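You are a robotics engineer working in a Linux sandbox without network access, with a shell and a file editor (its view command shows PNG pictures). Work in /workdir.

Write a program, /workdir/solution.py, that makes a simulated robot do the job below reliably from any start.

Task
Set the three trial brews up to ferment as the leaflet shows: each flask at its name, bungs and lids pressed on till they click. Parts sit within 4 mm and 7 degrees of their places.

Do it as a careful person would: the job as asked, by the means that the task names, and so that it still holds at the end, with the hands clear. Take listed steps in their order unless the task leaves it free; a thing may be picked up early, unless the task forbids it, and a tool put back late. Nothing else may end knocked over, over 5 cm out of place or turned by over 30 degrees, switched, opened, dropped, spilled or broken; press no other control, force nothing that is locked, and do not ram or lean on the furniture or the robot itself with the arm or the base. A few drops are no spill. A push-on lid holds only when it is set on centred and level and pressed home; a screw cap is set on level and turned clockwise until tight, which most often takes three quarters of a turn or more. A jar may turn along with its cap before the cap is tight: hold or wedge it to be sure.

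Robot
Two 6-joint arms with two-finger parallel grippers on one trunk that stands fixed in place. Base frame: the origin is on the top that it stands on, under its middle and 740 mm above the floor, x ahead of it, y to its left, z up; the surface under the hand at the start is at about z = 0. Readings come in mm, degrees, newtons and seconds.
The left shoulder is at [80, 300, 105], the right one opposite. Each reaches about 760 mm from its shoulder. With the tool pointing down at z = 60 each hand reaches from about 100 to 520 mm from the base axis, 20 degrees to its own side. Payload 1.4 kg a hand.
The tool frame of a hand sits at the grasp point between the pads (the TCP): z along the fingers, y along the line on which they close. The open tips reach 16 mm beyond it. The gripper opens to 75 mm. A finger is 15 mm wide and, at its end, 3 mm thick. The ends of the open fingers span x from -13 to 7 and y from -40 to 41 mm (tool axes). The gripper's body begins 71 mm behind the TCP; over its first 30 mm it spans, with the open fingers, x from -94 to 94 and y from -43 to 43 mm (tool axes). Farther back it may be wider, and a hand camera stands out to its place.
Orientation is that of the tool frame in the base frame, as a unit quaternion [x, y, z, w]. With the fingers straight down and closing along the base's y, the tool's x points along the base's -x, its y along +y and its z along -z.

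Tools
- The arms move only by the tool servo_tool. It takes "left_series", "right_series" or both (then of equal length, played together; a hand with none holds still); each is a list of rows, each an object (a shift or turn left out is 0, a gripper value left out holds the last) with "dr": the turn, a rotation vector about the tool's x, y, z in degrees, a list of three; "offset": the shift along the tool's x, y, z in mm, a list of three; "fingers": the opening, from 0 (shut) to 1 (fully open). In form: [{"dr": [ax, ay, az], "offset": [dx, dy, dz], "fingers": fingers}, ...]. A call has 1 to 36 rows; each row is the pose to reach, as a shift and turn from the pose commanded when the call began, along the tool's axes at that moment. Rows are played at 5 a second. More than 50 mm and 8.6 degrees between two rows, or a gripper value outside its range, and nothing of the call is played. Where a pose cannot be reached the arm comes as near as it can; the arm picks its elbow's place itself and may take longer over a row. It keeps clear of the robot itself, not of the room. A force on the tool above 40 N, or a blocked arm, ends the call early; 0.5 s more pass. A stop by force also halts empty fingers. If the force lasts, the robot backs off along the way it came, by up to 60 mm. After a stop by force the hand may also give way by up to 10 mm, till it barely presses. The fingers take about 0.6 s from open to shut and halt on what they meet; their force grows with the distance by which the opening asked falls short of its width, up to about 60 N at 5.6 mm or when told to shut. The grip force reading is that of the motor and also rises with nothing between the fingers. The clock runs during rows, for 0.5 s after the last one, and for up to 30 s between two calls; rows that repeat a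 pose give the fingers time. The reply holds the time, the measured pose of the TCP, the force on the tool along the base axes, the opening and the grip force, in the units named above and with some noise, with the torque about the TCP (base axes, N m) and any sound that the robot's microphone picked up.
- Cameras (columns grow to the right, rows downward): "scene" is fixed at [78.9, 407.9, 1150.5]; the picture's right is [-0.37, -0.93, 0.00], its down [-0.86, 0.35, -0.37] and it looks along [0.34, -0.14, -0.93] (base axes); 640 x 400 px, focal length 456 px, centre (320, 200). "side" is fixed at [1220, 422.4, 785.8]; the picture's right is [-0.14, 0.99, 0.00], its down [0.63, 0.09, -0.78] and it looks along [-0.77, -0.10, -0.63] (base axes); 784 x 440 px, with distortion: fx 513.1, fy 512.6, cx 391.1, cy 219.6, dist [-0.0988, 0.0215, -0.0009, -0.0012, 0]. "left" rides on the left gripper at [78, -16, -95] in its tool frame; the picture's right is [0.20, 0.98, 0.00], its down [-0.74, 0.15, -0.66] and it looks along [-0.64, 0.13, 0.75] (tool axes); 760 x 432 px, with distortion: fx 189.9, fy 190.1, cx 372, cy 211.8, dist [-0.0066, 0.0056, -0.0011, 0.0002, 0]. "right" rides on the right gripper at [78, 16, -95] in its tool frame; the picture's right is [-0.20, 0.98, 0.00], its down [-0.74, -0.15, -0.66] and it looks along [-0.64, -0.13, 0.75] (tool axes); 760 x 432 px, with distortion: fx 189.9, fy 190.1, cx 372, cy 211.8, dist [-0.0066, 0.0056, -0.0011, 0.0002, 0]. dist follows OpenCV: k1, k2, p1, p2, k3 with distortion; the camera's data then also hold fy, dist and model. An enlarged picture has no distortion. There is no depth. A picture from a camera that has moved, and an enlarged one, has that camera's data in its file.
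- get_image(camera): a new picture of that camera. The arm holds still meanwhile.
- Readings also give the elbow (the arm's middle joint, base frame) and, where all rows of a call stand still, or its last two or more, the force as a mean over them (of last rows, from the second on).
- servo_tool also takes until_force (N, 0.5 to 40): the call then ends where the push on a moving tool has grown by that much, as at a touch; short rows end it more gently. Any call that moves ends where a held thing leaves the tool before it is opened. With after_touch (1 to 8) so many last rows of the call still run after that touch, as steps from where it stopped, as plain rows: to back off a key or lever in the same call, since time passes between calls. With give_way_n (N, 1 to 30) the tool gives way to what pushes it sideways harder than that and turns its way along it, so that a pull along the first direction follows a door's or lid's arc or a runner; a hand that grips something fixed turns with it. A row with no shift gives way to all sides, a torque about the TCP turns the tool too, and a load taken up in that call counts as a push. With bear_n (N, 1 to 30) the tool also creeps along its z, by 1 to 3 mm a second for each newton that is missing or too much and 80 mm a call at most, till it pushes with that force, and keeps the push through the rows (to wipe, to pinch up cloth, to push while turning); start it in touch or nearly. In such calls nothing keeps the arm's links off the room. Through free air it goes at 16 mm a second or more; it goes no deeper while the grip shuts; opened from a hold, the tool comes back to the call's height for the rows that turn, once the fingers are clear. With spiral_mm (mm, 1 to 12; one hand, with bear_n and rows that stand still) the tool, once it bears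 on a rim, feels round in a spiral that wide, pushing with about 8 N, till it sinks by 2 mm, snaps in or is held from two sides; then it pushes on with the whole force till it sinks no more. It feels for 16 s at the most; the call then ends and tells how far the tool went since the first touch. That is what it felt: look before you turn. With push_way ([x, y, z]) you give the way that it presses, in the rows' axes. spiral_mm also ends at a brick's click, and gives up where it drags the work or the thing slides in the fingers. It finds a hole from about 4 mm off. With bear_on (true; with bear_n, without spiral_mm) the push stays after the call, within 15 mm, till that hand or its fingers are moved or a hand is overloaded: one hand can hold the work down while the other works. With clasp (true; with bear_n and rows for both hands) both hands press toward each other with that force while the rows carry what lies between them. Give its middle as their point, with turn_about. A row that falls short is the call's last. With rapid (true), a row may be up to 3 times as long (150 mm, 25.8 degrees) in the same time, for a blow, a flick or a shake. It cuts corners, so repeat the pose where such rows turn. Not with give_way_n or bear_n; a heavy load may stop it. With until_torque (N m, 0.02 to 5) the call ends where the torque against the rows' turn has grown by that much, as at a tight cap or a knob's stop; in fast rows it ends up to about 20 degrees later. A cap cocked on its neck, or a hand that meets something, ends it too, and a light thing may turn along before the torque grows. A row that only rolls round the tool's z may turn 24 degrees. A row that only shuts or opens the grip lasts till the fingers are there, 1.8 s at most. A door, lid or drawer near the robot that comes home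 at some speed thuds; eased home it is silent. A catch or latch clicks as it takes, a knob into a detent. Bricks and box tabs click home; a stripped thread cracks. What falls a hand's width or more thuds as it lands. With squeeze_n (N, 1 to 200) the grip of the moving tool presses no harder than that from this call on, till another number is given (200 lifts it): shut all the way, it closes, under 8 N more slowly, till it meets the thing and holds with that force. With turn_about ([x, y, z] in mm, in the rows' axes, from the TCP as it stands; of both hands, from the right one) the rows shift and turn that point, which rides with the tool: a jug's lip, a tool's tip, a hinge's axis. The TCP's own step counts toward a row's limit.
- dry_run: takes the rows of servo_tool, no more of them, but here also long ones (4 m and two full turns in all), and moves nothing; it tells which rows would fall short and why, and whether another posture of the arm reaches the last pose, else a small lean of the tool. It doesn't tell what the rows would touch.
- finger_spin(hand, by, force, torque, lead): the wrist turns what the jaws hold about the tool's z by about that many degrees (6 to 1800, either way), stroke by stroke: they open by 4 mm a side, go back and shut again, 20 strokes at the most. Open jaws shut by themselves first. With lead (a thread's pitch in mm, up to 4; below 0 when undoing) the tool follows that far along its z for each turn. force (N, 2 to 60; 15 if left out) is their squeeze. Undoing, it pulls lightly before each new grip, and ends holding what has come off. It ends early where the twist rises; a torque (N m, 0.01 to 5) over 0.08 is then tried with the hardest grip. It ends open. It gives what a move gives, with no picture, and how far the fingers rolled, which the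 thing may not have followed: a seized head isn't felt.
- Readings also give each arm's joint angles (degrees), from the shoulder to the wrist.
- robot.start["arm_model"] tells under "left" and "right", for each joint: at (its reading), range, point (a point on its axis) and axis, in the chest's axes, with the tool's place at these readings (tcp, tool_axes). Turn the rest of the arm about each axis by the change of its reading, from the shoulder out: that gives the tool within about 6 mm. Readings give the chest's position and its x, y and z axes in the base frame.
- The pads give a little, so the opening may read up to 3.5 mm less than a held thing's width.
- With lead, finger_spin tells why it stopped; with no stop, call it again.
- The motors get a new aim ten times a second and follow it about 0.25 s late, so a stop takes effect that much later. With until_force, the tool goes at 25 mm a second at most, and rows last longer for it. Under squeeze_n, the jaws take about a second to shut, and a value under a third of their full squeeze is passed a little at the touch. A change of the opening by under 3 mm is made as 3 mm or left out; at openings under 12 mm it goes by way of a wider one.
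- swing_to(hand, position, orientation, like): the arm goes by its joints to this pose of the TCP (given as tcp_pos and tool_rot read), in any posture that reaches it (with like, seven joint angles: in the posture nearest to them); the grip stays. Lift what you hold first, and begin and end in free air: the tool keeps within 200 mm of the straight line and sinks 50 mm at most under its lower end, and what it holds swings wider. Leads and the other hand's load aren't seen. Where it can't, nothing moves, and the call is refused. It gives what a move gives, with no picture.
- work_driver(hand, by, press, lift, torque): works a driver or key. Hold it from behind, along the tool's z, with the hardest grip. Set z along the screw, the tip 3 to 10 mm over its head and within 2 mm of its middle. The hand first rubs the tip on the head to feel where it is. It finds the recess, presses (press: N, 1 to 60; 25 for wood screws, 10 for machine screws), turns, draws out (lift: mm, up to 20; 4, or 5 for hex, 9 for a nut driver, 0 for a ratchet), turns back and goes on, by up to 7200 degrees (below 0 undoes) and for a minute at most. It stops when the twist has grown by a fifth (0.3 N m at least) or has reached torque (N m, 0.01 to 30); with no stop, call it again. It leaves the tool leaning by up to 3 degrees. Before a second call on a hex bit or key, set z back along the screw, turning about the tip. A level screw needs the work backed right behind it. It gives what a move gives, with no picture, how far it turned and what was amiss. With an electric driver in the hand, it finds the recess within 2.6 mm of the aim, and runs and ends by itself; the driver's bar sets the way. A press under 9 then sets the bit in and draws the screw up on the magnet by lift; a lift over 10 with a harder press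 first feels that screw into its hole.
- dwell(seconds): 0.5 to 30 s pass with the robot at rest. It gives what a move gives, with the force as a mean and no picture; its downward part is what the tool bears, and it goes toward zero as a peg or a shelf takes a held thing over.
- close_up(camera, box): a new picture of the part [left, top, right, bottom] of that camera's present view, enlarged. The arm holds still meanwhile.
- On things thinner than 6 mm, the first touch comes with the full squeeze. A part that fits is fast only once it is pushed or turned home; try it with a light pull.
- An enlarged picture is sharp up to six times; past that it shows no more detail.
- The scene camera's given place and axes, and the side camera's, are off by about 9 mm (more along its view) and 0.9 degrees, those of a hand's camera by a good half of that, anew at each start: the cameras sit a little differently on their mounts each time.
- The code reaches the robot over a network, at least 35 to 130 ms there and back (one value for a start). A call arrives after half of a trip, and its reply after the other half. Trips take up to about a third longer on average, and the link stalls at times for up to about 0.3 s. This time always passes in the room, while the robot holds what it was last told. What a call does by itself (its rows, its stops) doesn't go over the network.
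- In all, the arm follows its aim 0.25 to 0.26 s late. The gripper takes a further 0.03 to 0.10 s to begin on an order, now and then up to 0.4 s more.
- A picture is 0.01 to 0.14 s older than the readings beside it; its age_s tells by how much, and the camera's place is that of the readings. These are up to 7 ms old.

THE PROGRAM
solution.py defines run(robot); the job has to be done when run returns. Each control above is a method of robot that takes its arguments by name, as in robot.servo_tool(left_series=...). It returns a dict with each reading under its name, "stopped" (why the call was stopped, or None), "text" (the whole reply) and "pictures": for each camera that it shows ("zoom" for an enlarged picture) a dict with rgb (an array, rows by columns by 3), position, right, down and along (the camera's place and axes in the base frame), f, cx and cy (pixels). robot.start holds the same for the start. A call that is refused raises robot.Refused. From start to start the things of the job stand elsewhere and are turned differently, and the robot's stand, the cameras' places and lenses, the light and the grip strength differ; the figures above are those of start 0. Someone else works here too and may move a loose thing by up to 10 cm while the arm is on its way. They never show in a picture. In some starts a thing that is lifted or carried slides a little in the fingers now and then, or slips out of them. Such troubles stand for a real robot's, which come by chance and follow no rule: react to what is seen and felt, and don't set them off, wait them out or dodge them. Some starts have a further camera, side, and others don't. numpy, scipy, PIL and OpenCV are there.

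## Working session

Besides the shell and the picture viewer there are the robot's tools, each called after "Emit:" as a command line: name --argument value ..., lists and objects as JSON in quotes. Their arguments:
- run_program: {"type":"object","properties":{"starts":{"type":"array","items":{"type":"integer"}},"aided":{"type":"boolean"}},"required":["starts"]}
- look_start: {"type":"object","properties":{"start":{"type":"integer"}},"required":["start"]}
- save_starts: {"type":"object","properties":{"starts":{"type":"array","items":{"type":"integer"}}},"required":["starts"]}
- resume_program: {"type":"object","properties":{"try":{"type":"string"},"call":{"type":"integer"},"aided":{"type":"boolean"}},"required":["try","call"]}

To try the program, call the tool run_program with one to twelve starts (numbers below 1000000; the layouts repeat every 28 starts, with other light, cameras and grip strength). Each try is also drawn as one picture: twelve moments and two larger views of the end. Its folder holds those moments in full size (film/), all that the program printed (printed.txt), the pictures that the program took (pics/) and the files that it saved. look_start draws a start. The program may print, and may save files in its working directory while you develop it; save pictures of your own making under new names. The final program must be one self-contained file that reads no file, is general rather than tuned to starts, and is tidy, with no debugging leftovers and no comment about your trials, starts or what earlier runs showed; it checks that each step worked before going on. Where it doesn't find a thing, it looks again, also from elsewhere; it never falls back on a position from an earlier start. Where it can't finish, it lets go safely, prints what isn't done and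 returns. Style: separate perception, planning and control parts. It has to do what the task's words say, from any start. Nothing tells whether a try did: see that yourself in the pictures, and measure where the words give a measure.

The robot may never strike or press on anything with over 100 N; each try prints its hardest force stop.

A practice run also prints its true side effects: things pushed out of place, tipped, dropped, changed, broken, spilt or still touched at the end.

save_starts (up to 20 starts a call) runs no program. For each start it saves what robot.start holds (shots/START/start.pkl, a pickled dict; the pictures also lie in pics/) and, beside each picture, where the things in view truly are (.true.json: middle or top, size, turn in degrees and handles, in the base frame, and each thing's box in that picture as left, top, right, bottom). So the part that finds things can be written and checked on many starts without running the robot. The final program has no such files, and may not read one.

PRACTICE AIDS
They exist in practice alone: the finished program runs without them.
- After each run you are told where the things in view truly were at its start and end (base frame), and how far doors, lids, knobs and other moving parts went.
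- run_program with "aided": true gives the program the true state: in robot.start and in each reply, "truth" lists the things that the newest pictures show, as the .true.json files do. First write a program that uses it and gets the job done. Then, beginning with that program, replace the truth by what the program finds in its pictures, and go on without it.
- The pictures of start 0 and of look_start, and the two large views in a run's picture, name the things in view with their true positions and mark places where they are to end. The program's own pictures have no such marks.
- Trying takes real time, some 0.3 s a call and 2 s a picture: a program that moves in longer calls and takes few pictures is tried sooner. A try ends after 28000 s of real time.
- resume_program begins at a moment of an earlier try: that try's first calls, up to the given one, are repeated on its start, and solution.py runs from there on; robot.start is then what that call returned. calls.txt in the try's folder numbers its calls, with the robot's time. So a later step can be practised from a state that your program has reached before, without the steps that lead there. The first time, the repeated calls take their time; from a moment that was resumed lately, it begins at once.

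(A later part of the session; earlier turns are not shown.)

```bash
cd /workdir; cat src/h_grips*
```

```text
# ======================================================================================
# PLANNING: where things go, and how they are gripped on the way there
# ======================================================================================

HEADINGS = np.arange(48) * 7.5 * DEG


class Hold:
    """How a round thing is held. Its tools are poses in the thing's axes; those of a row differ only
    by a turn about the thing's axis, so the thing can be taken with one and left with another."""

    def __init__(self, point, depth, pitches, width, squeeze, setbacks=(), weight=0.0):
        """point: the place on the thing that is gripped; depth: how far it lies beyond the TCP; pitches: the
        least and the most lean of the tool in degrees; setbacks: how far a level tool may stay back
        where room or reach are short; squeeze and weight: in N."""
        self.point, self.depth, self.pitches = np.array(point), depth, range(pitches[0], pitches[1] + 1, 5)
        self.width, self.opening, self.squeeze = width, min(width + 26, OPEN), squeeze
        self.setbacks, self.weight = (0, *setbacks), weight

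    def tools(self):
        rotations = tool_rotation(HEADINGS, np.array(self.pitches)[:, None] * DEG)
        return np.concatenate([frame(self.point - rotations[..., 2] * (self.depth + setback * (1 - UP)), rotations)
                               for setback in self.setbacks])

    def shallowness(self, tools):
        return np.maximum(np.linalg.norm(tools[..., :3, 3] - self.point, axis=-1) - self.depth, 0)

    def tools_like(self, tool):
        return upright((0, 0, 0), HEADINGS)[None] @ tool


class TubeHold(Hold):
    """The tube is held across its level part, where it can't swing round."""

    def tools(self):
        angles = itertools.product((0, 180), self.pitches, range(-75, 76, 5))
        rotations = tool_rotation(*(np.array(list(angles)).T * DEG))
        return frame(self.point - self.depth * rotations[..., 2], rotations)[:, None]

    def tools_like(self, tool):
        return tool[None, None]


HOLDS = {
    **{name: Hold(143 * UP, 0, (15, 100), 36, 50, setbacks=(5, 10), weight=5.6) for name in BREWS},
    "water": Hold(108 * UP, 0, (15, 100), 52, 40, setbacks=(6,), weight=2.0),
    "bung": Hold(30.5 * UP, 6, (-40, 75), 38, 45),
    "cup": Hold(62 * UP, 0, (15, 100), 34, 20),
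    "float": Hold(28 * UP, 6, (-40, 75), 21, 20, setbacks=(4, 8)),
    "lid": Hold(14.5 * UP, 6, (-40, 75), 42.6, 35),
    "tube": TubeHold((TUBE_SPAN / 2, 0, 161), 4, (-15, 60), 9.6, 35),
}


class Seat:
    """A place for a thing, in the axes of its base (None is the bench). Heights count from that place."""

    def __init__(self, base, position, yaw=0.0, mouth=0.0, rest=0.0, press=0.0, sure=0.0, play=3.0, leeway=0.0,
                 shove=0.0):
        """mouth: the height at which the thing begins to go in; rest: the height down to which it is carried;
        press: about the force in N at which it clicks; sure: the share of that from which a thing that looks
        to be down truly is; play: how far it can sit off centre; leeway: how much worse than well it may be
        aimed; shove: how far along x it is pushed once it is in."""
        self.base, self.local = base, upright(position, yaw)
        self.bases = [base] if base else []
        # The points of the thing that have to meet an opening, and the heights at which they do.
        self.tips, self.mouths = np.zeros((1, 3)), np.array([mouth])
        self.mouth, self.rest, self.press, self.sure = mouth, rest, press, sure
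        self.play, self.leeway, self.shove = play, leeway, shove
        self.drop = 0.0 if press else rest
        self.hover = mouth + (18.0 if base else 30.0)

    @property
    def pose(self):
        return self.local if self.base is None else self.base.pose @ self.local

    def aimed(self, shift):
        """The same seat, moved by a shift in the base's axes."""
        seat = copy.copy(self)
        seat.local = shifted(self.local, shift if self.base is None else shift @ self.base.pose[:3, :3])
        return seat

    def course(self, height):
        """Where the thing is carried at a height."""
        return np.array([np.interp(height, (3, 11), (self.shove, 0)), 0, height])

    def offsets(self, thing):
        """Where the thing's tips are, counted from where they are to be."""
        return apply(inverse(self.pose) @ thing.pose, self.tips) - self.tips

    def height(self, thing):
        return self.offsets(thing)[0, 2]

    def holds(self, thing):
        """Whether the thing sits here, as nearly as a camera can tell."""
        x, y, z = self.offsets(thing)[0]
        return np.hypot(x, y) < self.play + 6 and abs(z) < (5 if self.press else 3.5) and tilt_of(thing.pose) < 7 * DEG


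class TubeSeat(Seat):
    """The tube's long leg goes into the jar's lid, and then its short leg into a bung."""

    COLLAR = np.array([TUBE_SPAN, 0, 116])

    def __init__(self, bung, jar):
        super().__init__(bung, (0, 0, bung.shape.height), mouth=64, play=0.5, leeway=0.9)
        self.jar, self.bases = jar, [bung, jar]
        self.tips, self.mouths = np.array([(TUBE_SPAN, 0, 96), (0, 0, 0)]), np.array([20, 64])

    @property
    def pose(self):
        mouth = super().pose[:3, 3]
        x, y, _ = mouth - apply(self.jar.pose, self.jar.shape.height * UP)
        return upright(mouth, np.arctan2(y, x)) @ frame(-self.COLLAR)

    def course(self, height):
        hole = apply(inverse(self.pose) @ self.jar.pose, self.jar.shape.height * UP)
        return np.array([np.interp(height, (28, 50), (0, 0.7 * hole[0])), 0, height])


def well_seat(stand, name):
    """The tube hangs straightest with its two vessels as far apart as their wells allow."""
    return Seat(stand, WELLS[name], mouth=STAND_TOP - WELLS[name][2], play=2.0, leeway=0.4,
                shove={"water": 3.0, "ginger": -4.0}.get(name, 0))


def bung_seat(flask):
    return Seat(flask, (0, 0, 139), mouth=16, rest=12, press=28, play=0.5, leeway=0.1)


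def cup_seat(bung):
    return Seat(bung, (0, 0, 6), mouth=22, play=0.4, leeway=0.5)


def float_seat(cup):
    return Seat(cup, FLOAT_SEAT, mouth=49, rest=41, leeway=0.6)


def lid_seat(cup):
    return Seat(cup, (0, 0, 76), mouth=8, rest=1, press=21, sure=1.1, play=0.5, leeway=0.2)


def bench_seat(position):
    return Seat(None, position, play=10, leeway=3)


def holder_seat(holder):
    """From up here a thing can be taken with the hand leaning farther, which makes the arm reach farther."""
    return Seat(holder, (-40, 0, 32), play=10, leeway=2)


def present_seat(thing):
    """Where a thing stands now: on the bench, or as deep in something as its kind goes."""
    if thing.parent is None:
        return bench_seat(thing.local[:3, 3])
    return Seat(thing.parent, thing.local[:3, 3], yaw_of(thing.local), mouth=65 if thing.kind == "tube" else 22,
                leeway=0.4)


class Grip:
    """A pose of the tool in a thing's axes, its heading in the base's, and the shift from there to free air."""

    def __init__(self, thing, tool, heading, away):
        self.thing, self.tool, self.heading, self.away = thing, tool, heading, away

    def at(self, place, twist=0.0):
        """The tool's pose with the thing at some place. How a round thing is turned doesn't count."""
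        tool = inverse(self.thing.local) if self.thing.held else self.tool
        turned = 0 if self.thing.kind == "tube" else self.heading + twist - tool_angles(place @ tool)[0]
        return place @ upright((0, 0, 0), turned) @ tool

    def over(self, seat, height, twist=0.0):
        return self.at(seat.pose @ frame(seat.course(height)), twist)


class GripTable:
    """Grips of one hand on a thing at some pose, scored from 0 to 1; below 0 where they can't be had."""

    LEAST_GAP, LEAST_ROOM = 5.0, 2.5 * DEG

    def __init__(self, world, hand, thing, tools, pose, rise, close=(), push=0.0):
        """rise: how far the thing must go straight up from there; close: what the fingertips may come up
        to; push: the force with which the thing is pressed down."""
        hold, poses = HOLDS[thing.kind], pose @ tools
        heading, pitch, bank = tool_angles(poses)
        self.tools, self.heading, self.pitch = tools, heading, pitch
        self.least_gap, self.least_room = np.array([self.LEAST_GAP, self.LEAST_ROOM]) * (1 - 0.5 * world.daring)
        x, y, _ = pose[:3, 3] - hand.kinematics.base
        standing = Clearance(world, hand, hold.opening, {thing: pose}, (thing, *close), alone=True)
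        lifted = Clearance(world, hand, hold.width, {thing: None}, close, alone=True)
        facing = np.abs(wrap(heading - np.arctan2(y, x))) < 135 * DEG
        merit = self._merit(lifted, shifted(poses, (rise + 6) * UP), facing)
        merit = np.minimum(merit, self._merit(standing, poses, merit >= 0, push))
        plane = turn(2, heading) @ turn(0, bank)
        aways = np.array([-46 * poses[..., :3, 2], plane @ (-5, 0, 45), plane @ (-55, 0, 8)])
        merits = np.array([self._merit(standing, shifted(poses, away), merit >= 0) - 0.02 * k
                           for k, away in enumerate(aways[:1] if thing.kind == "tube" else aways)])
        self.away = np.take_along_axis(aways, merits.argmax(0)[None, ..., None], 0)[0]
        merit = np.minimum(merit, merits.max(0))
        swing, roll = np.abs(np.nan_to_num(hand.posture_for(poses)[..., 4:])).transpose(2, 0, 1)
        lean = np.copysign(np.arccos(np.clip(-poses[..., 2, 2], -1, 1)), pitch)
        strain = 0.17 * swing + 0.11 * roll + 0.35 * np.abs(lean - 35 * DEG) + 0.07 * hold.shallowness(tools)
        self.score = np.where(merit >= 0, (0.2 + 0.8 * merit) * np.exp(-strain), -1)

    def _merit(self, clearance, poses, wanted, push=0.0):
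        merit = np.full(wanted.shape, -1.0)
        gaps, room = clearance.judge(poses[wanted], push)
        merit[wanted] = np.minimum(np.minimum((gaps - self.least_gap) / 15, (room - self.least_room) / (7 * DEG)), 1)
        return merit

    def best(self, thing, row=0, steps=0):
        """The best grip of a row, or the one that is so many steps round from it."""
        index = row, (self.score[row].argmax() + steps) % self.score.shape[1]
        return Grip(thing, self.tools[index], self.heading[index], self.away[index])

    def _steps_to(self, tool):
        return np.abs(wrap(self.heading[0] - tool_angles(tool)[0])).argmin() - self.score[0].argmax()

    def nearest(self, thing, tool):
        """The grip of the first row that is most like a pose of the tool."""
        return self.best(thing, steps=self._steps_to(tool))

    def span(self, thing, tool):
        """Two grips three steps apart, with free ones between them, round a pose of the tool."""
        steps = self._steps_to(tool)
        scores = np.roll(self.score[0], 3 - steps - self.score[0].argmax())
        first = steps - 3 + np.argmax([scores[k:k + 4].min() for k in range(4)])
        return [self.best(thing, steps=first), self.best(thing, steps=first + 3)]

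    def sweep(self, thing):
        """Grips that turn a held thing from the best one through a quarter turn, as far as there is room."""
        free = np.roll(self.score[0], -self.score[0].argmax()) >= 0
        left, right = (np.argmin(np.r_[side[:9], False]) // 3 for side in (free[1:], free[:0:-1]))
        left = min(left, max(1, 3 - right))
        steps = [*range(left + 1), *range(left - 1, -min(right, 3 - left) - 1, -1)]
        return [self.best(thing, steps=3 * step) for step in steps]


class Transfer:
    """The best grip for one hand to take a thing, such that it can also set it on a seat."""

    def __init__(self, hand, thing, seat, taking, leaving):
        self.hand, self.thing, self.seat = hand, thing, seat
        worse, better = np.sort([taking.score.max(1), leaving.score.max(1)], axis=0)
        scores = worse + 0.2 * worse.clip(0) * better
        self.score, self.grip = scores.max(), taking.best(thing, scores.argmax())


class Planner:
    """Chooses hands and grips, and resting places for a change of grip."""

    GOOD = 0.35
    REACH = 380.0          # from an arm's foot to where it works best

    def __init__(self, world):
        self.world, self.rng = world, np.random.default_rng(0)
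        self.whim = 0.0          # how far chance decides, so that a grip that keeps failing gives way to others

    def taking(self, hand, thing, seat=None):
        pose, seat = (thing.pose, present_seat(thing)) if seat is None else (seat.pose, seat)
        table = GripTable(self.world, hand, thing, HOLDS[thing.kind].tools(), pose, seat.hover, seat.bases)
        table.score *= np.outer(*(1 - self.whim * self.rng.random(count) for count in table.score.shape))
        return table

    def leaving(self, hand, thing, seat):
        hold = HOLDS[thing.kind]
        tools = hold.tools_like(inverse(thing.local)) if thing.parent is hand else hold.tools()
        table = GripTable(self.world, hand, thing, tools, shifted(seat.pose, seat.drop * UP), seat.hover - seat.drop,
                          seat.bases[:1], seat.press)
        if seat.mouth and thing.kind != "tube" and not thing.held:
            table.score[table.pitch < 12 * DEG] = -1          # the thing would hide its opening from the camera
        return table

    def direct(self, things, seat):
        """The best transfer of any of these like things to a seat; None if there is none."""
        transfers = []
        for hand in self.world.hands.values():
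            leaving = self.leaving(hand, things[0], seat)
            if leaving.score.max() >= 0:
                transfers += [Transfer(hand, thing, seat, self.taking(hand, thing), leaving) for thing in things]
            if any(transfer.score > self.GOOD for transfer in transfers):
                break
        return max((t for t in transfers if t.score >= 0), key=lambda transfer: transfer.score, default=None)

    def bench_seats(self, thing, hands):
        """Free places on the bench for a thing, those first that suit these hands best."""
        if thing.kind in ("cup", "tube"):
            return []
        spots = np.array(list(itertools.product(range(100, 750, 45), range(-450, 750, 45), [2.0])))
        hulls = MAST + [hull for hand in self.world.hands.values() for hull in keep_out(hand.kinematics)]
        hulls += [hull for other in self.world.things if not other.held for hull in other.hulls()]
        gaps = np.min([hull.distance(spots) for hull in hulls], axis=0) - np.abs(thing.shape.corners[:, :2]).max()
        strain = np.max([np.abs(np.linalg.norm(spots - hand.kinematics.base, axis=1) - self.REACH)
                         for hand in hands], axis=0) + 2 * np.maximum(70 - gaps, 0)
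        free = self.world.fence.on_bench(spots) & (gaps > 25)
        return [bench_seat((*spots[k, :2], 0)) for k in np.argsort(strain) if free[k]]

    def ferry(self, thing, seat):
        """The best transfer to a resting place from which the thing can go on to its seat."""
        hands, best, best_score = self.world.hands.values(), None, 0.0
        takings = {hand: self.taking(hand, thing) for hand in hands}
        leavings = {hand: self.leaving(hand, thing, seat) for hand in hands}
        for giver, taker in itertools.product(hands, hands):
            if takings[giver].score.max() < 0 or leavings[taker].score.max() < 0:
                continue
            raised = [holder_seat(self.world.one("holder"))] * (thing.kind in ("float", "lid") and not thing.parent)
            for via in self.bench_seats(thing, (giver, taker))[:12] + raised:
                first = Transfer(giver, thing, via, takings[giver], self.leaving(giver, thing, via))
                if first.score > best_score:
                    second = Transfer(taker, thing, seat, self.taking(taker, thing, via), leavings[taker])
                    if min(first.score, second.score) > best_score:
                        best, best_score = first, min(first.score, second.score)
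                if best_score > self.GOOD:
                    return best
        return best
```

```bash
cd /workdir; cat src/j_handle*
```

```text
# ======================================================================================
# CONTROL: taking, placing and pressing, guided by the cameras
# ======================================================================================

class Lost(Failure):
    """A thing isn't where it was thought to be."""

    def __init__(self, thing):
        super().__init__(f"the {thing.kind} isn't where it was")
        self.thing = thing


class Handler:
    """Handles things with one arm."""

    # Pushes, as shares of the force that clicks, with twists in degrees: to get a thing in, and home.
    EASING = [(0.3, 0), (0.4, 4), (0.45, -4)]
    PRESSING = [(0.4, 0), (0.7, 0), (0.95, 0), (1, 5), (1.05, -5), (1.1, 6), (1.1, -6),
                (0.4, 0), (0.9, 0), (1.1, 6), (1.15, -6), (1.18, 7)]
    SETTLING = [(2, 0), (5, 2), (8, -2), (11, 0)]          # the same in N, for what only has to slide down
    AIMS = (0, 1.5, -1.5, 0, 3, -3)
    # How much farther than its opening the hand's camera sees a thing that is truly centred.
    SEEN_FARTHER = {"bung": -1.0, "lid": 1.2, "tube": 1.6}

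    def __init__(self, arm, finder, planner):
        self.arm, self.finder, self.planner = arm, finder, planner
        self.eyes, self.world, self.hand = finder.eyes, arm.world, arm.hand
        self.camera = self.eyes.cameras[arm.side]
        self.refuge = None          # while the hand is among things: a pose in free air straight behind it
        self.origin = None          # the seat that the held thing came from
        self.clicks = 0             # how many had been heard when it was taken

    @property
    def load(self):
        return self.world.carried(self.hand)

    @property
    def clicked(self):
        """Whether there has been a click since the last thing was taken."""
        return self.arm.link.clicks > self.clicks

    # ---------------------------------------------------------------- looking

    def look_about(self, camera):
        """Calibrates by the things in view, and sees to it that none of them has been moved."""
        picture = self.eyes.take(camera)
        seen = self.eyes.look_round(camera, picture)
        for thing in self.finder.strayed(camera, picture):
            if thing not in seen and not self.eyes.look(camera, [thing]):
                was = thing.pose
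                if self.finder.find_again(thing, self.eyes.overhead) and np.abs(thing.pose - was)[:2, 3].max() > 8:
                    raise Failure(f"the {thing.kind} has been moved")

    def watch(self, *bodies):
        """Measures bodies with the hand's camera, or else with another."""
        unseen = self._unseen(bodies)
        if unseen:
            raise Lost(unseen[0])

    def _watch_at(self, seat, thing):
        """Measures a thing and its seat. A second base of the seat may be hidden."""
        for body in self._unseen([*seat.bases, thing]):
            if body in (seat.base, thing):
                raise Lost(body)

    def _unseen(self, bodies):
        for camera in (self.camera, *self.eyes.fixed):
            seen = self.eyes.look(camera, bodies)
            bodies = [body for body in bodies if body not in seen]
        return bodies

    # ---------------------------------------------------------------- through the air

    def withdraw(self):
        """Goes back to free air."""
        refuge, self.refuge = self.refuge, None
        if refuge is not None:
            self.arm.bias = np.zeros(6)
            try:
                self.arm.glide(refuge)
            except Failure:
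                self.arm.back_off((refuge - self.hand.pose)[:3, 3], 0.15)
        self.arm.synchronise()

    def _router(self):
        load = None if self.load is None else apply(self.load.local, self.load.shape.skin)
        sway = 0 if self.load is not None and self.load.kind in VESSELS else 25 * DEG
        return Router(Clearance(self.world, self.hand, self.hand.opening, load=load), self.eyes.rng, sway)

    def travel(self, goal, short=0):
        """Goes through free air to a goal, or stops short of it by so many steps."""
        self.withdraw()
        router = self._router()
        corners = router.way(self.hand.pose, goal)
        stances = np.concatenate([router.line(a, b, 8)[1:] for a, b in itertools.pairwise(corners)])
        if len(stances) > 1.5 * short:
            self.arm.follow(router.poses(stances[:len(stances) - short]), 0.7 if router.sway else 0.45)

    def approach(self, goal):
        """Goes to where a function says, asking it again after a look from near by."""
        self.look_about(self.eyes.overhead)
        self.travel(goal(), short=10)
        self.look_about(self.camera)
        if self.load is not None:
            self.watch(self.load)
        self.travel(goal())
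        self.look_about(self.camera)

    def park(self, bearing):
        """Draws the hand in, high up, as near to a bearing (counted outwards) as there is room."""
        self.withdraw()
        router = self._router()
        spots, lean = [(220, 310), (320, 330), (400, 330), (400, 260), (130, 340)], (42 * DEG, 0)
        if self.load is not None:
            spots, lean = [(460, 230), (460, 290), (460, 350), *spots[3::-1]], tool_angles(self.hand.pose)[1:]
        stances = np.array([(self.hand.kinematics.sign * (bearing + change * DEG), *spot, 0, *lean)
                            for change in sorted(range(-120, 121, 10), key=abs) for spot in spots])
        poses = router.poses(stances)
        gaps, room = router.clearance.judge(poses)
        free = poses[(gaps > 30) & (room > 4 * DEG)]
        distances = np.linalg.norm((free - self.hand.pose)[:, :3, 3], axis=1)
        for index in dict.fromkeys([0, distances.argmin()] if len(free) else []):
            with contextlib.suppress(Failure):
                return self.travel(free[index]) if distances[index] > 25 else None
        raise Failure("there is no room to park the arm")

    # ---------------------------------------------------------------- taking

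    def take(self, thing, grip, seat):
        """Grips a thing, and lifts it unless it is on the seat that it is to go to."""
        hold = HOLDS[thing.kind]
        self.withdraw()
        self.arm.open(hold.opening)
        self.approach(lambda: shifted(grip.at(thing.pose), grip.away))
        self.watch(thing)
        self.refuge = self.hand.pose
        self.arm.glide(shifted(grip.at(thing.pose), 0.35 * grip.away))
        for allowed in (2, 2, 2.5, 3, 4):
            goal = grip.at(thing.pose)
            self.arm.come_in(goal, shifted(goal, 0.25 * grip.away))
            self.watch(thing)
            if np.linalg.norm((grip.at(thing.pose) - self.hand.pose)[:3, 3]) < allowed:
                self._grasp(thing, hold)
                return None if self._is_on(seat) else self._lift(grip)
        raise Failure(f"the hand doesn't get to the {thing.kind}")

    def _grasp(self, thing, hold):
        self.origin, self.clicks = present_seat(thing), self.arm.link.clicks
        self.arm.shut(hold.squeeze)
        self.world.attach(thing, self.hand)
        self.world.loosen(thing, spread((1.5, 1.5, 0.7), (1, 1, 3)))
        if not self.has_hold() or self._unseen([thing]):
            self.world.attach(thing, self.origin.base)
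            self.arm.open(hold.opening)
            raise Lost(thing)
        self.arm.push = hold.weight * UP
        self.refuge = shifted(self.hand.pose, (self.origin.hover + 15) * UP)

    def _is_on(self, seat):
        return self.clicked or seat.holds(self.load)

    def _lift(self, grip):
        """Draws the held thing out of its seat in steps, keeping it centred, till it is seen to be clear."""
        thing, seat, self.arm.bias = self.load, self.origin, np.zeros(6)
        for height in [*np.arange(16, seat.mouth, 16), seat.hover, seat.hover + 10, seat.hover + 25]:
            self.arm.glide(grip.over(seat, height))
            self.eyes.look(self.camera, seat.bases)
            self.watch(thing)
            if seat.height(thing) > seat.hover - 8:
                self.refuge = None
                return
        raise Failure(f"the {thing.kind} doesn't come out")

    def has_hold(self):
        width = HOLDS[self.load.kind].width
        return 0.7 * width - 3 < self.hand.opening < width + 4

    # ---------------------------------------------------------------- placing

    def put(self, seat):
        """Sets the held thing on a seat and lets go."""
        thing = self.load
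        grips = self.planner.leaving(self.hand, thing, seat)
        try:
            if grips.score.max() < 0:
                raise Failure(f"the {thing.kind} can't be set down as it is held")
            aimed = seat if self._is_on(seat) else self._enter(seat, grips.best(thing))
            way = self._fasten(aimed, grips.sweep(thing)) if seat.press else 0
            if thing.kind == "bung" and self.clicked:
                self._wring(seat, grips, way)
        except Failure:
            if not self.clicked:
                raise
        self._let_go(seat, grips.nearest(thing, self.hand.pose))

    def confirm(self, thing, seat):
        """Draws the hand back, and makes sure that a thing sits on its seat, unless it has dropped out of sight."""
        self.withdraw()
        if not seat.drop:
            self._watch_at(seat, thing)
            for camera in self.eyes.fixed:
                if not seat.holds(thing):
                    self.eyes.look(camera, [*seat.bases, thing])
            if not seat.holds(thing) or (seat.press and not self.clicked):
                raise Failure(f"the {thing.kind} doesn't sit as it should")
            self.world.settle(thing, seat)

    def _enter(self, seat, grip):
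        """Gets the thing into its opening, trying nearer and farther, which a camera tells worst. Gives the aim."""
        thing, ahead = self.load, turn(2, grip.heading)[:, 0]
        self.approach(lambda: grip.over(seat, seat.hover + 4))
        for camera in self.eyes.fixed:
            self.eyes.look(camera, [*seat.bases, thing])
        for shift in self.AIMS:
            aimed = seat.aimed((shift + self.SEEN_FARTHER.get(thing.kind, 0)) * ahead)
            self._watch_at(seat, thing)
            self._align(aimed, grip, seat.mouth, 14.0)
            self.refuge = grip.over(seat, seat.hover + 4)
            if self._lower(aimed, grip):
                return aimed
            self._relieve()
            self.withdraw()
        raise Failure(f"the {thing.kind} catches on the way in")

    def _align(self, seat, grip, mouth, margin):
        """Brings those of the thing's tips that aren't in yet to rest just above their openings."""
        thing = self.load
        for allowed in (0.7, 0.7, 0.8, 0.9, 1.1, 1.3, 1.6, 2.0):
            height = mouth + margin
            self.arm.come_in(grip.over(seat, height), grip.over(seat, height + 10))
            self._watch_at(seat, thing)
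            margin = min(6 + abs(seat.height(thing) - height), 14)
            misses = (seat.offsets(thing) - seat.course(height))[seat.mouths <= mouth, :2]
            if margin < 8.5 and np.linalg.norm(misses, axis=1).max() < allowed + seat.leeway:
                return
        raise Failure(f"the {thing.kind} doesn't come to rest over its place")

    def _descend(self, seat, grip, bottom):
        """Goes down in steps; tells whether the thing kept up."""
        thing = self.load
        top = seat.height(thing)
        for height in np.linspace(top, bottom, int(abs(top - bottom) / 12) + 2)[1:]:
            self.arm.glide(grip.over(seat, height), 0.08)
            self.eyes.look(self.camera, [*seat.bases, thing])
            if seat.height(thing) > max(height + 5, seat.mouths.min() - 3):
                return False
        return True

    def _centre(self, seat, grip):
        """Lowers a thing that is to be dropped anew, till it hangs right over its place."""
        for allowed in (1.3, 1.5, 2.0):
            if np.linalg.norm(seat.offsets(self.load)[0, :2]) < allowed:
                return
            self.arm.glide(grip.over(seat, seat.hover))
            self._align(seat, grip, seat.mouth, 8.0)
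            self._descend(seat, grip, seat.rest)

    def _lower(self, seat, grip):
        """Tells whether the thing went in."""
        thing = self.load
        for mouth in seat.mouths[seat.mouths < seat.mouth]:
            if not self._descend(seat, grip, mouth + 16):
                return False
            self._align(seat, grip, mouth, 7.0)
        if not self._descend(seat, grip, seat.rest):
            return False
        if seat.drop:
            self._centre(seat, grip)
        if seat.press:
            return any(self._push(seat, grip, share * seat.press, twist) or seat.height(thing) < 0.6 * seat.mouth
                       for share, twist in self.EASING)
        for force, twist in self.SETTLING * (not seat.rest):
            self._push(seat, grip, force, twist)
            if seat.height(thing) < (1.5 if seat.base else 4):
                break
        return seat.height(thing) < seat.rest + 5

    def _push(self, seat, grip, force, twist):
        """Presses on the thing, keeping it centred and level. Tells whether it has clicked."""
        thing, self.arm.bias = self.load, np.zeros(6)
        with contextlib.suppress(Stopped):
            self.arm.press(force, grip.over(seat, max(seat.height(thing), 0), twist * DEG))
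        self.eyes.look(self.camera, [*seat.bases, thing])
        return self.clicked

    def _fasten(self, seat, grips):
        """Presses till it clicks. A thing may not take hold as it is turned, so each of the grips is tried.

        Gives the way that it was turned last: 1, -1, or 0 if not at all.
        """
        thing, tried, way = self.load, [], 0
        for grip in grips:
            if tried and not self.clicked:
                way = int(np.sign(wrap(grip.heading - tried[-1])))
                self._swivel(seat, grip, 2.5)
            for share, twist in self.PRESSING * (grip.heading not in tried):
                if self.clicked or self._push(seat, grip, share * seat.press, twist):
                    return way
                if seat.height(thing) < 1.5 and share >= seat.sure:
                    break
            tried.append(grip.heading)
        return way

    def _swivel(self, seat, grip, lift):
        """Turns to another grip without pressing."""
        self._relieve()
        self.arm.glide(grip.over(seat, seat.height(self.load) + lift), 0.25)
        self.refuge = grip.over(seat, seat.hover + 4)
        self.eyes.look(self.camera, [*seat.bases, self.load])

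    def _wring(self, seat, grips, way):
        """A bung may click with one side only. Turned on under a load that keeps its flask still, it comes home."""
        pair = grips.span(self.load, self.hand.pose)
        for count, sense in enumerate((way or 1) * np.array([1, -1, -1, 1])):
            if (count or not way) and np.linalg.norm(seat.offsets(self.load)[0, :2]) < 1.1:
                return
            start, end = pair[::sense]
            self._swivel(seat, start, 0)
            for twist in np.linspace(0, np.degrees(wrap(end.heading - start.heading)), 4):
                self._push(seat, start, 0.9 * seat.press, twist)

    def _relieve(self):
        if self.arm.push[2] < 0:
            self.arm.bear(0, rows=4)

    def _let_go(self, seat, grip):
        thing = self.load
        if not seat.drop:
            with contextlib.suppress(Stopped):
                self.arm.bear(0, rows=5)
        self.arm.open(HOLDS[thing.kind].opening)
        self.world.attach(thing, seat.base)
        place = seat.local if seat.drop else shifted(thing.local, -seat.height(thing) * UP)
        self.world.reset(thing, place, seat.base, spread(2, 2))
        self.refuge = shifted(self.hand.pose, grip.away)

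    def put_aside(self):
        """Sets a held thing back into what it came from, or else on the bench."""
        thing = self.load
        if thing is None:
            return None
        seats = [*self.planner.bench_seats(thing, [self.hand])[:20], self.origin]
        for seat in sorted(seats, key=lambda seat: seat.base is None):
            if self.planner.leaving(self.hand, thing, seat).score.max() >= 0:
                self.put(seat)
                return self.confirm(thing, seat)
        raise Failure(f"there is no place to set the {thing.kind} down")

    def set_down(self):
        """As a last resort, lowers a held thing onto whatever is below it, and lets go."""
        thing = self.load
        if thing is None:
            return
        clearance = self._router().clearance
        depths = np.arange(0, self.hand.pose[2, 3], 2)
        gaps, _ = clearance.judge(shifted(self.hand.pose, -depths[:, None] * UP))
        with contextlib.suppress(Failure):
            self.arm.glide(shifted(self.hand.pose, -depths[np.argmax(gaps <= 0)] * UP))
            self.arm.bear(0)
        self.arm.open(HOLDS[thing.kind].opening)
        self.world.attach(thing, None)
        self.refuge = self.hand.pose @ frame(-50 * UP)

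    def notice_drop(self):
        """If the fingers have lost what they held, it is taken to be on the bench below; gives it."""
        thing = self.load
        if thing is None or self.has_hold():
            return None
        self.world.reset(thing, upright(thing.pose[:3, 3] * (1, 1, 0)), None, Finder.ON_BENCH)
        self.arm.push = np.zeros(3)
        return thing
```

```bash
cd /workdir; cat src/g_plan* src/k_task*
```

```text
# ======================================================================================
# PLANNING: clearance
# ======================================================================================

class Fence:
    """The area that the arms keep over: where things and robot stood at first, and some way round,
    but not behind the leaflet, where there may be a wall."""

    def __init__(self, world):
        feet = [hull.corners for hand in world.hands.values() for hull in foot_hulls(hand.kinematics)]
        things = [apply(thing.pose, thing.shape.corners) for thing in world.things]
        points = np.vstack(feet + things + [hand.home for hand in world.hands.values()])
        self.lines = lines = ConvexHull(points[:, :2]).equations
        allowance = 250.0
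        if world.all("leaflet") and world.all("stand"):
            across = world.one("leaflet").pose[:2, 1]
            back = across * np.sign(across @ (world.one("leaflet").pose[:2, 3] - world.one("stand").pose[:2, 3]))
            allowance = np.where(lines[:, :2] @ back > 0.85, 25.0, allowance)
        self.normals, self.offsets = lines[:, :2], lines[:, 2] - allowance

    def on_bench(self, points):
        """Whether there is surely bench under each point."""
        return (points[:, :2] @ self.lines[:, :2].T + self.lines[:, 2]).max(1) < -30

    def gaps(self, balls):
        return -((balls[..., :2] @ self.normals.T + self.offsets).max(-1) + balls[..., 3]).max(-1)


class Clearance:
    """How near an arm comes to everything else, for batches of tool poses."""

    FAR = 40.0
    FINGER_SKIN = [(s, hull.skin(14)) for s, hull in FINGER_HULLS]
    BODY_SKIN = GRIPPER_BODY.skin(28)

    def __init__(self, world, hand, opening, places=None, close=(), load=None, alone=False):
        """places: poses that some things are to be taken at (None: gone); close: things that the
        fingertips, like the table, may come up to; load: points of a held thing in tool axes;
        alone: whether the other arm will have made way."""
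        self.hand, self.fence, self.berth, places = hand, world.fence, world.berth, places or {}
        self.cores = finger_cores(opening)
        self.plates = np.concatenate([plate_guard(owner.kinematics) for owner in world.hands.values()])
        self.plates[:, 3] -= 7 * world.daring
        fingers = np.concatenate([self.cores, *(points + (0, s * opening / 2, 0) for s, points in self.FINGER_SKIN)])
        points = np.concatenate([fingers, self.BODY_SKIN] + ([] if load is None else [load]))
        self.tool = np.concatenate([np.c_[points, np.zeros(len(points))], camera_balls(hand.kinematics)])
        count = len(self.tool) + len(LINK_BALLS)
        self.sparse = np.r_[0:len(self.tool) - 6:6, len(self.tool) - 6:count]
        self.slimming = world.daring * np.r_[np.zeros(len(self.tool)), LINK_MARGINS]
        self.tips = np.zeros(count, bool)
        self.tips[:len(fingers)] = bool(close) & (fingers[:, 2] > -45)
        whole, tool_only = np.ones(count, bool), np.arange(count) < len(self.tool)
        self.things, self.guarded = [(hull, whole) for hull in MAST], [(hull, whole) for hull in MAST]
        for thing in world.things:
            pose = places.get(thing, thing.pose)
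            if pose is not None and (thing in places or thing.parent is not hand):
                self.things += [(hull.moved(pose), ~(self.tips & (thing in close))) for hull in thing.shape.hulls]
        other = next(other for other in world.hands.values() if other is not hand)
        kept_out = whole.copy()
        kept_out[:len(points)] = False
        kept_out[:len(fingers)] = (fingers[:, 0] > -26) & (np.abs(fingers[:, 2] + 33) < 34)
        for owner, exposed in ((hand, tool_only), (other, whole)):
            self.things += [(hull, exposed) for hull in foot_hulls(owner.kinematics)]
            self.guarded += [(hull, exposed & kept_out) for hull in keep_out(owner.kinematics)]
        self.other_links = link_balls(other.kinematics, other.read)[None, :1 if alone else None]
        if not alone:
            tool = Hull(np.concatenate([fingers, self.BODY_SKIN, camera_balls(other.kinematics)[:, :3]]))
            self.things.append((tool.moved(other.pose), whole))
            self.guarded.append((tool.moved(other.kinematics.forward(other.read)), whole))

    def _balls(self, poses, links):
        tool = self.tool[:, :3] @ poses[:, :3, :3].transpose(0, 2, 1) + poses[:, None, :3, 3]
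        tool = np.concatenate([tool, np.broadcast_to(self.tool[:, 3:], tool.shape[:2] + (1,))], -1)
        return np.concatenate([tool, links], 1)

    def true_gaps(self, postures):
        """The least gap to things, bench and fence."""
        balls = self._balls(self.hand.misplacement @ self.hand.kinematics.forward(postures), self.hand.balls(postures))
        balls[..., 3] -= self.slimming
        gaps = [self._hull_gaps(balls, self.things), (balls[:, ~self.tips, 2] - balls[:, ~self.tips, 3]).min(1)]
        return np.min(gaps + ([self.fence.gaps(balls[:, self.sparse])] if self.fence else []), axis=0)

    def guarded_gaps(self, postures):
        """The least gap to what the robot itself keeps clear of; it goes by its readings."""
        kinematics, readings = self.hand.kinematics, postures - self.hand.errors[0]
        links = link_balls(kinematics, readings)
        balls = self._balls(kinematics.forward(readings), links)
        return np.min([self._hull_gaps(balls, self.guarded),
                       self._ball_gaps(balls[:, :len(self.cores)], self.plates[None]),
                       self._ball_gaps(balls[:, self.sparse[:-len(LINK_BALLS)]], links[:, :5]) - 10,
                       self._ball_gaps(balls[:, self.sparse], self.other_links) - 30], axis=0) - self.berth

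    def _hull_gaps(self, balls, obstacles):
        centres, radii = np.ascontiguousarray(balls.transpose(2, 0, 1)[:3]), balls[0, :, 3]
        lows, highs = centres - radii - self.FAR, centres + radii + self.FAR
        lowest, highest, gaps = lows.min(2), highs.max(2), np.full(len(balls), self.FAR)
        for hull, exposed in obstacles:
            low, high = hull.corners.min(0)[:, None], hull.corners.max(0)[:, None]
            poses = np.flatnonzero(((lowest < high) & (highest > low)).all(0))
            near = ((lows[:, poses] < high[..., None]) & (highs[:, poses] > low[..., None])).all(0) & exposed
            rows, columns = np.nonzero(near)
            np.minimum.at(gaps, poses[rows], hull.distance(balls[poses[rows], columns, :3]) - radii[columns])
        return gaps

    @staticmethod
    def _ball_gaps(some, others):
        apart = np.linalg.norm(some[:, :, None, :3] - others[:, None, :, :3], axis=-1)
        return (apart - some[:, :, None, 3] - others[:, None, :, 3]).min((1, 2))

    def judge(self, poses, push=0.0):
        """The gap and the joints' room at each pose; both are below 0 where it can't be reached.

        push: a downward force for which the motors must be able to aim ahead.
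        """
        postures = self.hand.posture_for(poses)
        gaps, room = np.full(len(poses), -1.0), self.hand.room(postures)
        reached = np.flatnonzero(room > 0)
        for batch in (reached[k:k + 200] for k in range(0, len(reached), 200)):
            gaps[batch] = np.minimum(self.true_gaps(postures[batch]), self.guarded_gaps(postures[batch]))
            if push:
                aims = np.array([q + self.hand.kinematics.lag_for(q, -push * UP) for q in postures[batch]])
                room[batch] = np.minimum(room[batch], self.hand.room(aims) + 2 * DEG)
                gaps[batch] = np.minimum(gaps[batch], self.guarded_gaps(aims))
        return gaps, room


# ======================================================================================
# PLANNING: ways through the air
# ======================================================================================

class Router:
    """Finds a way for a tool that stays about as level as it is at the way's ends.

    A stance is (bearing, radius, height, heading less bearing, pitch, bank), seen from the arm's foot.
    """

    SCALE = np.array([400.0, 1, 1, 220, 220, 220])
    GAP = 22.0

    def __init__(self, clearance, rng, sway):
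        """sway: how far the pitch may stray on the way."""
        self.clearance, self.rng, self.sway = clearance, rng, sway
        self.foot = clearance.hand.kinematics.base

    def stance(self, pose):
        x, y, z = pose[:3, 3] - self.foot
        bearing, (heading, pitch, bank) = np.arctan2(y, x), tool_angles(pose)
        return np.array([bearing, np.hypot(x, y), z, wrap(heading - bearing), pitch, bank])

    def poses(self, stances):
        bearing, radius, height, swing, pitch, bank = stances.T
        positions = np.c_[radius * np.cos(bearing), radius * np.sin(bearing), height] + self.foot
        return frame(positions, tool_rotation(bearing + swing, pitch, bank))

    def line(self, start, end, step):
        count = int(np.linalg.norm((end - start) * self.SCALE) / step) + 1
        return start + np.linspace(0, 1, count + 1)[:, None] * (end - start)

    def free(self, stances):
        """Near the way's ends, no more gap and room are asked for than the ends have."""
        gaps, room = self.clearance.judge(self.poses(stances))
        away = np.linalg.norm((stances[:, None] - self.ends) * self.SCALE, axis=-1)
        wanted_gap = np.minimum((self.end_gaps - 1.5 + 0.15 * away).min(1), self.gap)
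        wanted_room = np.minimum((self.end_room - DEG + 0.02 * DEG * away).min(1), 3 * DEG)
        return (gaps >= wanted_gap) & (room >= wanted_room)

    def passable(self, start, end):
        return self.free(self.line(start, end, 14)).all()

    def way(self, start, end):
        """The corners of a free way between two poses, as stances."""
        self.ends = np.array([self.stance(start), self.stance(end)])
        self.end_gaps, self.end_room = self.clearance.judge(self.poses(self.ends))
        for self.gap, count in ((self.GAP, 300), (self.GAP, 900), (0.5 * self.GAP, 1200)):
            if self.passable(*self.ends):
                return self.ends
            corners = self._search(np.vstack([self.ends, self._samples(count)]))
            if corners is not None:
                return self._straighten(corners)
        raise Failure("there is no free way for the arm")

    def _samples(self, count):
        share = np.clip(self.rng.uniform(-0.35, 1.35, (3 * count, 1)), 0, 1)
        scatter = self.rng.standard_normal((3 * count, 6)) * self.rng.uniform(0.1, 1, (3 * count, 1))
        stances = self.ends[0] + share * (self.ends[1] - self.ends[0]) + scatter * (0.35, 130, 0, 0.4, 0.35, 0)
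        stances[:, 2] += np.abs(scatter[:, 2]) * 170
        stances[:, 4] = np.clip(stances[:, 4], self.ends[:, 4].min() - self.sway, self.ends[:, 4].max() + self.sway)
        stances = stances[self.clearance.hand.room(self.clearance.hand.posture_for(self.poses(stances))) > 0][:count]
        return stances[self.free(stances)]

    def _search(self, nodes):
        """The shortest and lowest way over a graph whose edges are tested only when they are wanted."""
        scaled = nodes * self.SCALE
        lengths = np.linalg.norm(scaled[:, None] - scaled, axis=-1)
        linked = lengths <= np.sort(lengths, axis=1)[:, [min(14, len(nodes) - 1)]]
        linked[:2] |= lengths[:2] < 200
        costs = lengths * (1 + (nodes[:, None, 2] + nodes[:, 2]) / 600) * (linked | linked.T)
        passed = set()
        for _ in range(250):
            before = dijkstra(costs, indices=1, return_predecessors=True)[1]
            if before[0] < 0:
                return None
            route = [0]
            while route[-1] != 1:
                route.append(before[route[-1]])
            for a, b in itertools.pairwise(route):
                if (a, b) not in passed and not self.passable(nodes[a], nodes[b]):
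                    costs[a, b] = costs[b, a] = 0
                    break
                passed.add((a, b))
            else:
                return nodes[route]
        return None

    def _straighten(self, corners):
        kept = [0]
        while kept[-1] < len(corners) - 1:
            kept.append(next(k for k in range(len(corners) - 1, kept[-1], -1)
                             if k == kept[-1] + 1 or self.passable(corners[kept[-1]], corners[k])))
        return corners[kept]


# ======================================================================================
# TASK
# ======================================================================================

AIRLOCKED = ("plum", "cider")
# The leaflet's steps in their order. Each is a list of (kind of thing, brew that it is for), in any order.
LEAFLET = [[(name, name) for name in VESSELS[::-1]],
           [("bung", name) for name in BREWS[::-1]],
           *([(kind, name) for name in AIRLOCKED] for kind in ("cup", "float", "lid")),
           [("tube", "ginger")]]
LOOKOUT = np.array([0, -20, -10, -12, 0, 0]) * DEG
# Bearings of the left and the right arm, counted outwards, for looking past them and with them.
BEARINGS = np.array([(70, -30), (-30, 30), (25, 0), (110, 70)]) * DEG
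PARKED = 70 * DEG


class Job:
    TRIES = 8

    def __init__(self, robot):
        self.link, self.world = Link(robot), World()
        arms = [Arm(self.link, self.world, side) for side in self.world.hands]
        self.eyes = Eyes(self.link, self.world)
        self.finder, self.planner = Finder(self.eyes), Planner(self.world)
        self.handlers = {arm.hand: Handler(arm, self.finder, self.planner) for arm in arms}
        self.placed = {}

    # ---------------------------------------------------------------- finding

    def wake(self):
        """Raises the arms over everything that may stand on the bench, and sets the cameras up."""
        for camera in self.eyes.fixed:
            self.eyes.balance_colours(camera, self.eyes.take(camera))
        for hand, handler in self.handlers.items():
            handler.arm.synchronise()
            handler.arm.open(OPEN)
            handler.arm.back_off(max(225 - hand.home[2], 10) * UP, 0.4)
            handler.arm.follow_postures(np.linspace(hand.posture, LOOKOUT + hand.posture * np.eye(6)[0], 20), 0.6)
            self.eyes.balance_colours(handler.camera, self.eyes.take(handler.camera))
            self.eyes.find_fingers(handler.camera)

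    def lookouts(self):
        """Yields with the arms turned one way after another."""
        for bearings in BEARINGS:
            for handler, bearing in zip(self.handlers.values(), bearings):
                with contextlib.suppress(Failure):
                    handler.park(bearing)
            yield

    def survey(self):
        """Finds all things: from overhead where they show plainly, and else with any camera and in any part."""
        def search(cameras, least_view):
            for camera in cameras:
                if self.finder.missing():
                    self.finder.search(camera, least_view)
            self.world.fence = Fence(self.world)

        search([self.eyes.overhead], 0.8)
        for count, _ in enumerate(self.lookouts(), 1):
            search([self.eyes.overhead], 0.8 - 0.1 * count)
            for handler in self.handlers.values():
                self.eyes.look_round(handler.camera, self.eyes.take(handler.camera))
            if count >= 3 and not self.finder.missing():
                return
        self.finder.doubt_holder()
        for _ in self.lookouts():
            search(self.eyes.cameras.values(), 0.3)
            if not self.finder.missing():
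                return
        raise Failure("not found: " + ", ".join(self.finder.missing()))

    def find(self, thing):
        """Finds a thing that was lost from sight, with any camera and the arms in any place."""
        for _ in itertools.chain([None], self.lookouts()):
            if any(self.finder.trace(thing, camera) for camera in self.eyes.cameras.values()):
                return
        raise Lost(thing)

    # ---------------------------------------------------------------- placing

    def seat(self, kind, name):
        if kind in VESSELS:
            return well_seat(self.world.one("stand"), name)
        if kind == "bung":
            return bung_seat(self.placed[name, name])
        if kind == "cup":
            return cup_seat(self.placed["bung", name])
        if kind == "tube":
            return TubeSeat(self.placed["bung", name], self.placed["water", "water"])
        return (float_seat if kind == "float" else lid_seat)(self.placed["cup", name])

    def spare(self, kind, name):
        """The things that can fill a target: the one that is in it but not fast, or else those in no target."""
        spare = [thing for thing in self.world.all(kind) if thing not in self.placed.values()]
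        return ([thing for thing in spare if thing.parent is self.seat(kind, name).base]
                or [thing for thing in spare if thing.root.kind != "stand"])

    def choose(self, targets):
        """A target and a transfer to it; else a transfer that brings a thing nearer, and no target."""
        for self.world.daring in (0.0, 0.5, 1.0):
            for target in targets:
                transfer = self.planner.direct(self.spare(*target), self.seat(*target))
                if transfer:
                    return target, transfer
            for target in targets:
                for thing in self.spare(*target):
                    transfer = self.planner.ferry(thing, self.seat(*target))
                    if transfer:
                        return None, transfer
        self.world.berth = 0.0
        raise Failure(f"no arm can bring the {targets[0][0]} to its place")

    def place(self, targets):
        """Fills one of the targets, or gets nearer to that."""
        target, transfer = self.choose(targets)
        handler = self.handlers[transfer.hand]
        for other in self.handlers.values():
            if other is not handler:
                with contextlib.suppress(Failure):
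                    other.park(PARKED)
        self.insist(handler, lambda: handler.load or handler.take(transfer.thing, transfer.grip, transfer.seat))
        self.insist(handler, lambda: handler.put(transfer.seat))
        if target and handler.clicked:
            self.placed[target] = transfer.thing
        handler.confirm(transfer.thing, transfer.seat)
        if target:
            self.check_float(handler, transfer.thing)
            self.placed[target] = transfer.thing

    def insist(self, handler, action):
        """Does something, and again after a failure as long as the hand keeps its hold."""
        for _ in range(2):
            try:
                return action()
            except Failure as failure:
                if handler.load is None or not handler.has_hold():
                    raise
                self.recover(failure)
        return action()

    def check_float(self, handler, thing):
        """A float is hidden in its cup, but for a look from above."""
        if thing.kind == "float":
            for bearing in BEARINGS[:, 0]:
                with contextlib.suppress(Failure):
                    handler.park(bearing)
                seen = self.eyes.sees_float(self.eyes.overhead, thing.parent)
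                if seen:
                    return
                if seen is not None and self.finder.find_again(thing, self.eyes.overhead):
                    raise Failure("the float has fallen beside its cup")

    def recover(self, failure):
        lost = [failure.thing] if isinstance(failure, Lost) else []
        for handler in self.handlers.values():
            lost.append(handler.notice_drop())
            handler.withdraw()
        for thing in filter(None, dict.fromkeys(lost)):
            if thing.held:
                self.handlers[thing.parent].watch(thing)
            else:
                self.find(thing)
        self.placed = {target: thing for target, thing in self.placed.items() if thing.parent}

    def step(self, targets):
        """Does one step of the leaflet."""
        trouble = None
        for _ in range(self.TRIES + len(targets)):
            try:
                if trouble:
                    self.recover(trouble)
                for handler in self.handlers.values():
                    handler.put_aside()
                self.place([target for target in targets if target not in self.placed])
                trouble, self.world.berth, self.planner.whim = None, 0.0, 0.0
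            except (Failure, np.linalg.LinAlgError) as failure:
                trouble, self.planner.whim = failure, 0.5 * bool(trouble)
            if all(target in self.placed for target in targets):
                return
        raise trouble or Failure("too many tries")

    def work(self):
        if not self.world.things:
            self.wake()
            self.survey()
        for targets in LEAFLET:
            if any(target not in self.placed for target in targets):
                self.step(targets)

    def leave(self):
        """Lets go of what is held, and takes the hands clear."""
        for handler in self.handlers.values():
            for action in (handler.notice_drop, handler.put_aside, handler.put_aside, handler.set_down,
                           lambda: handler.park(PARKED)):
                with contextlib.suppress(Failure):
                    action()

    def undone(self):
        return [f"{kind} ({name})" for targets in LEAFLET for kind, name in targets if (kind, name) not in self.placed]


def run(robot):
    job = Job(robot)
    try:
        job.work()
    except Failure as failure:
        print(f"Stopped, because {failure}. Not in place: {', '.join(job.undone())}.")
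    finally:
        job.leave()
```

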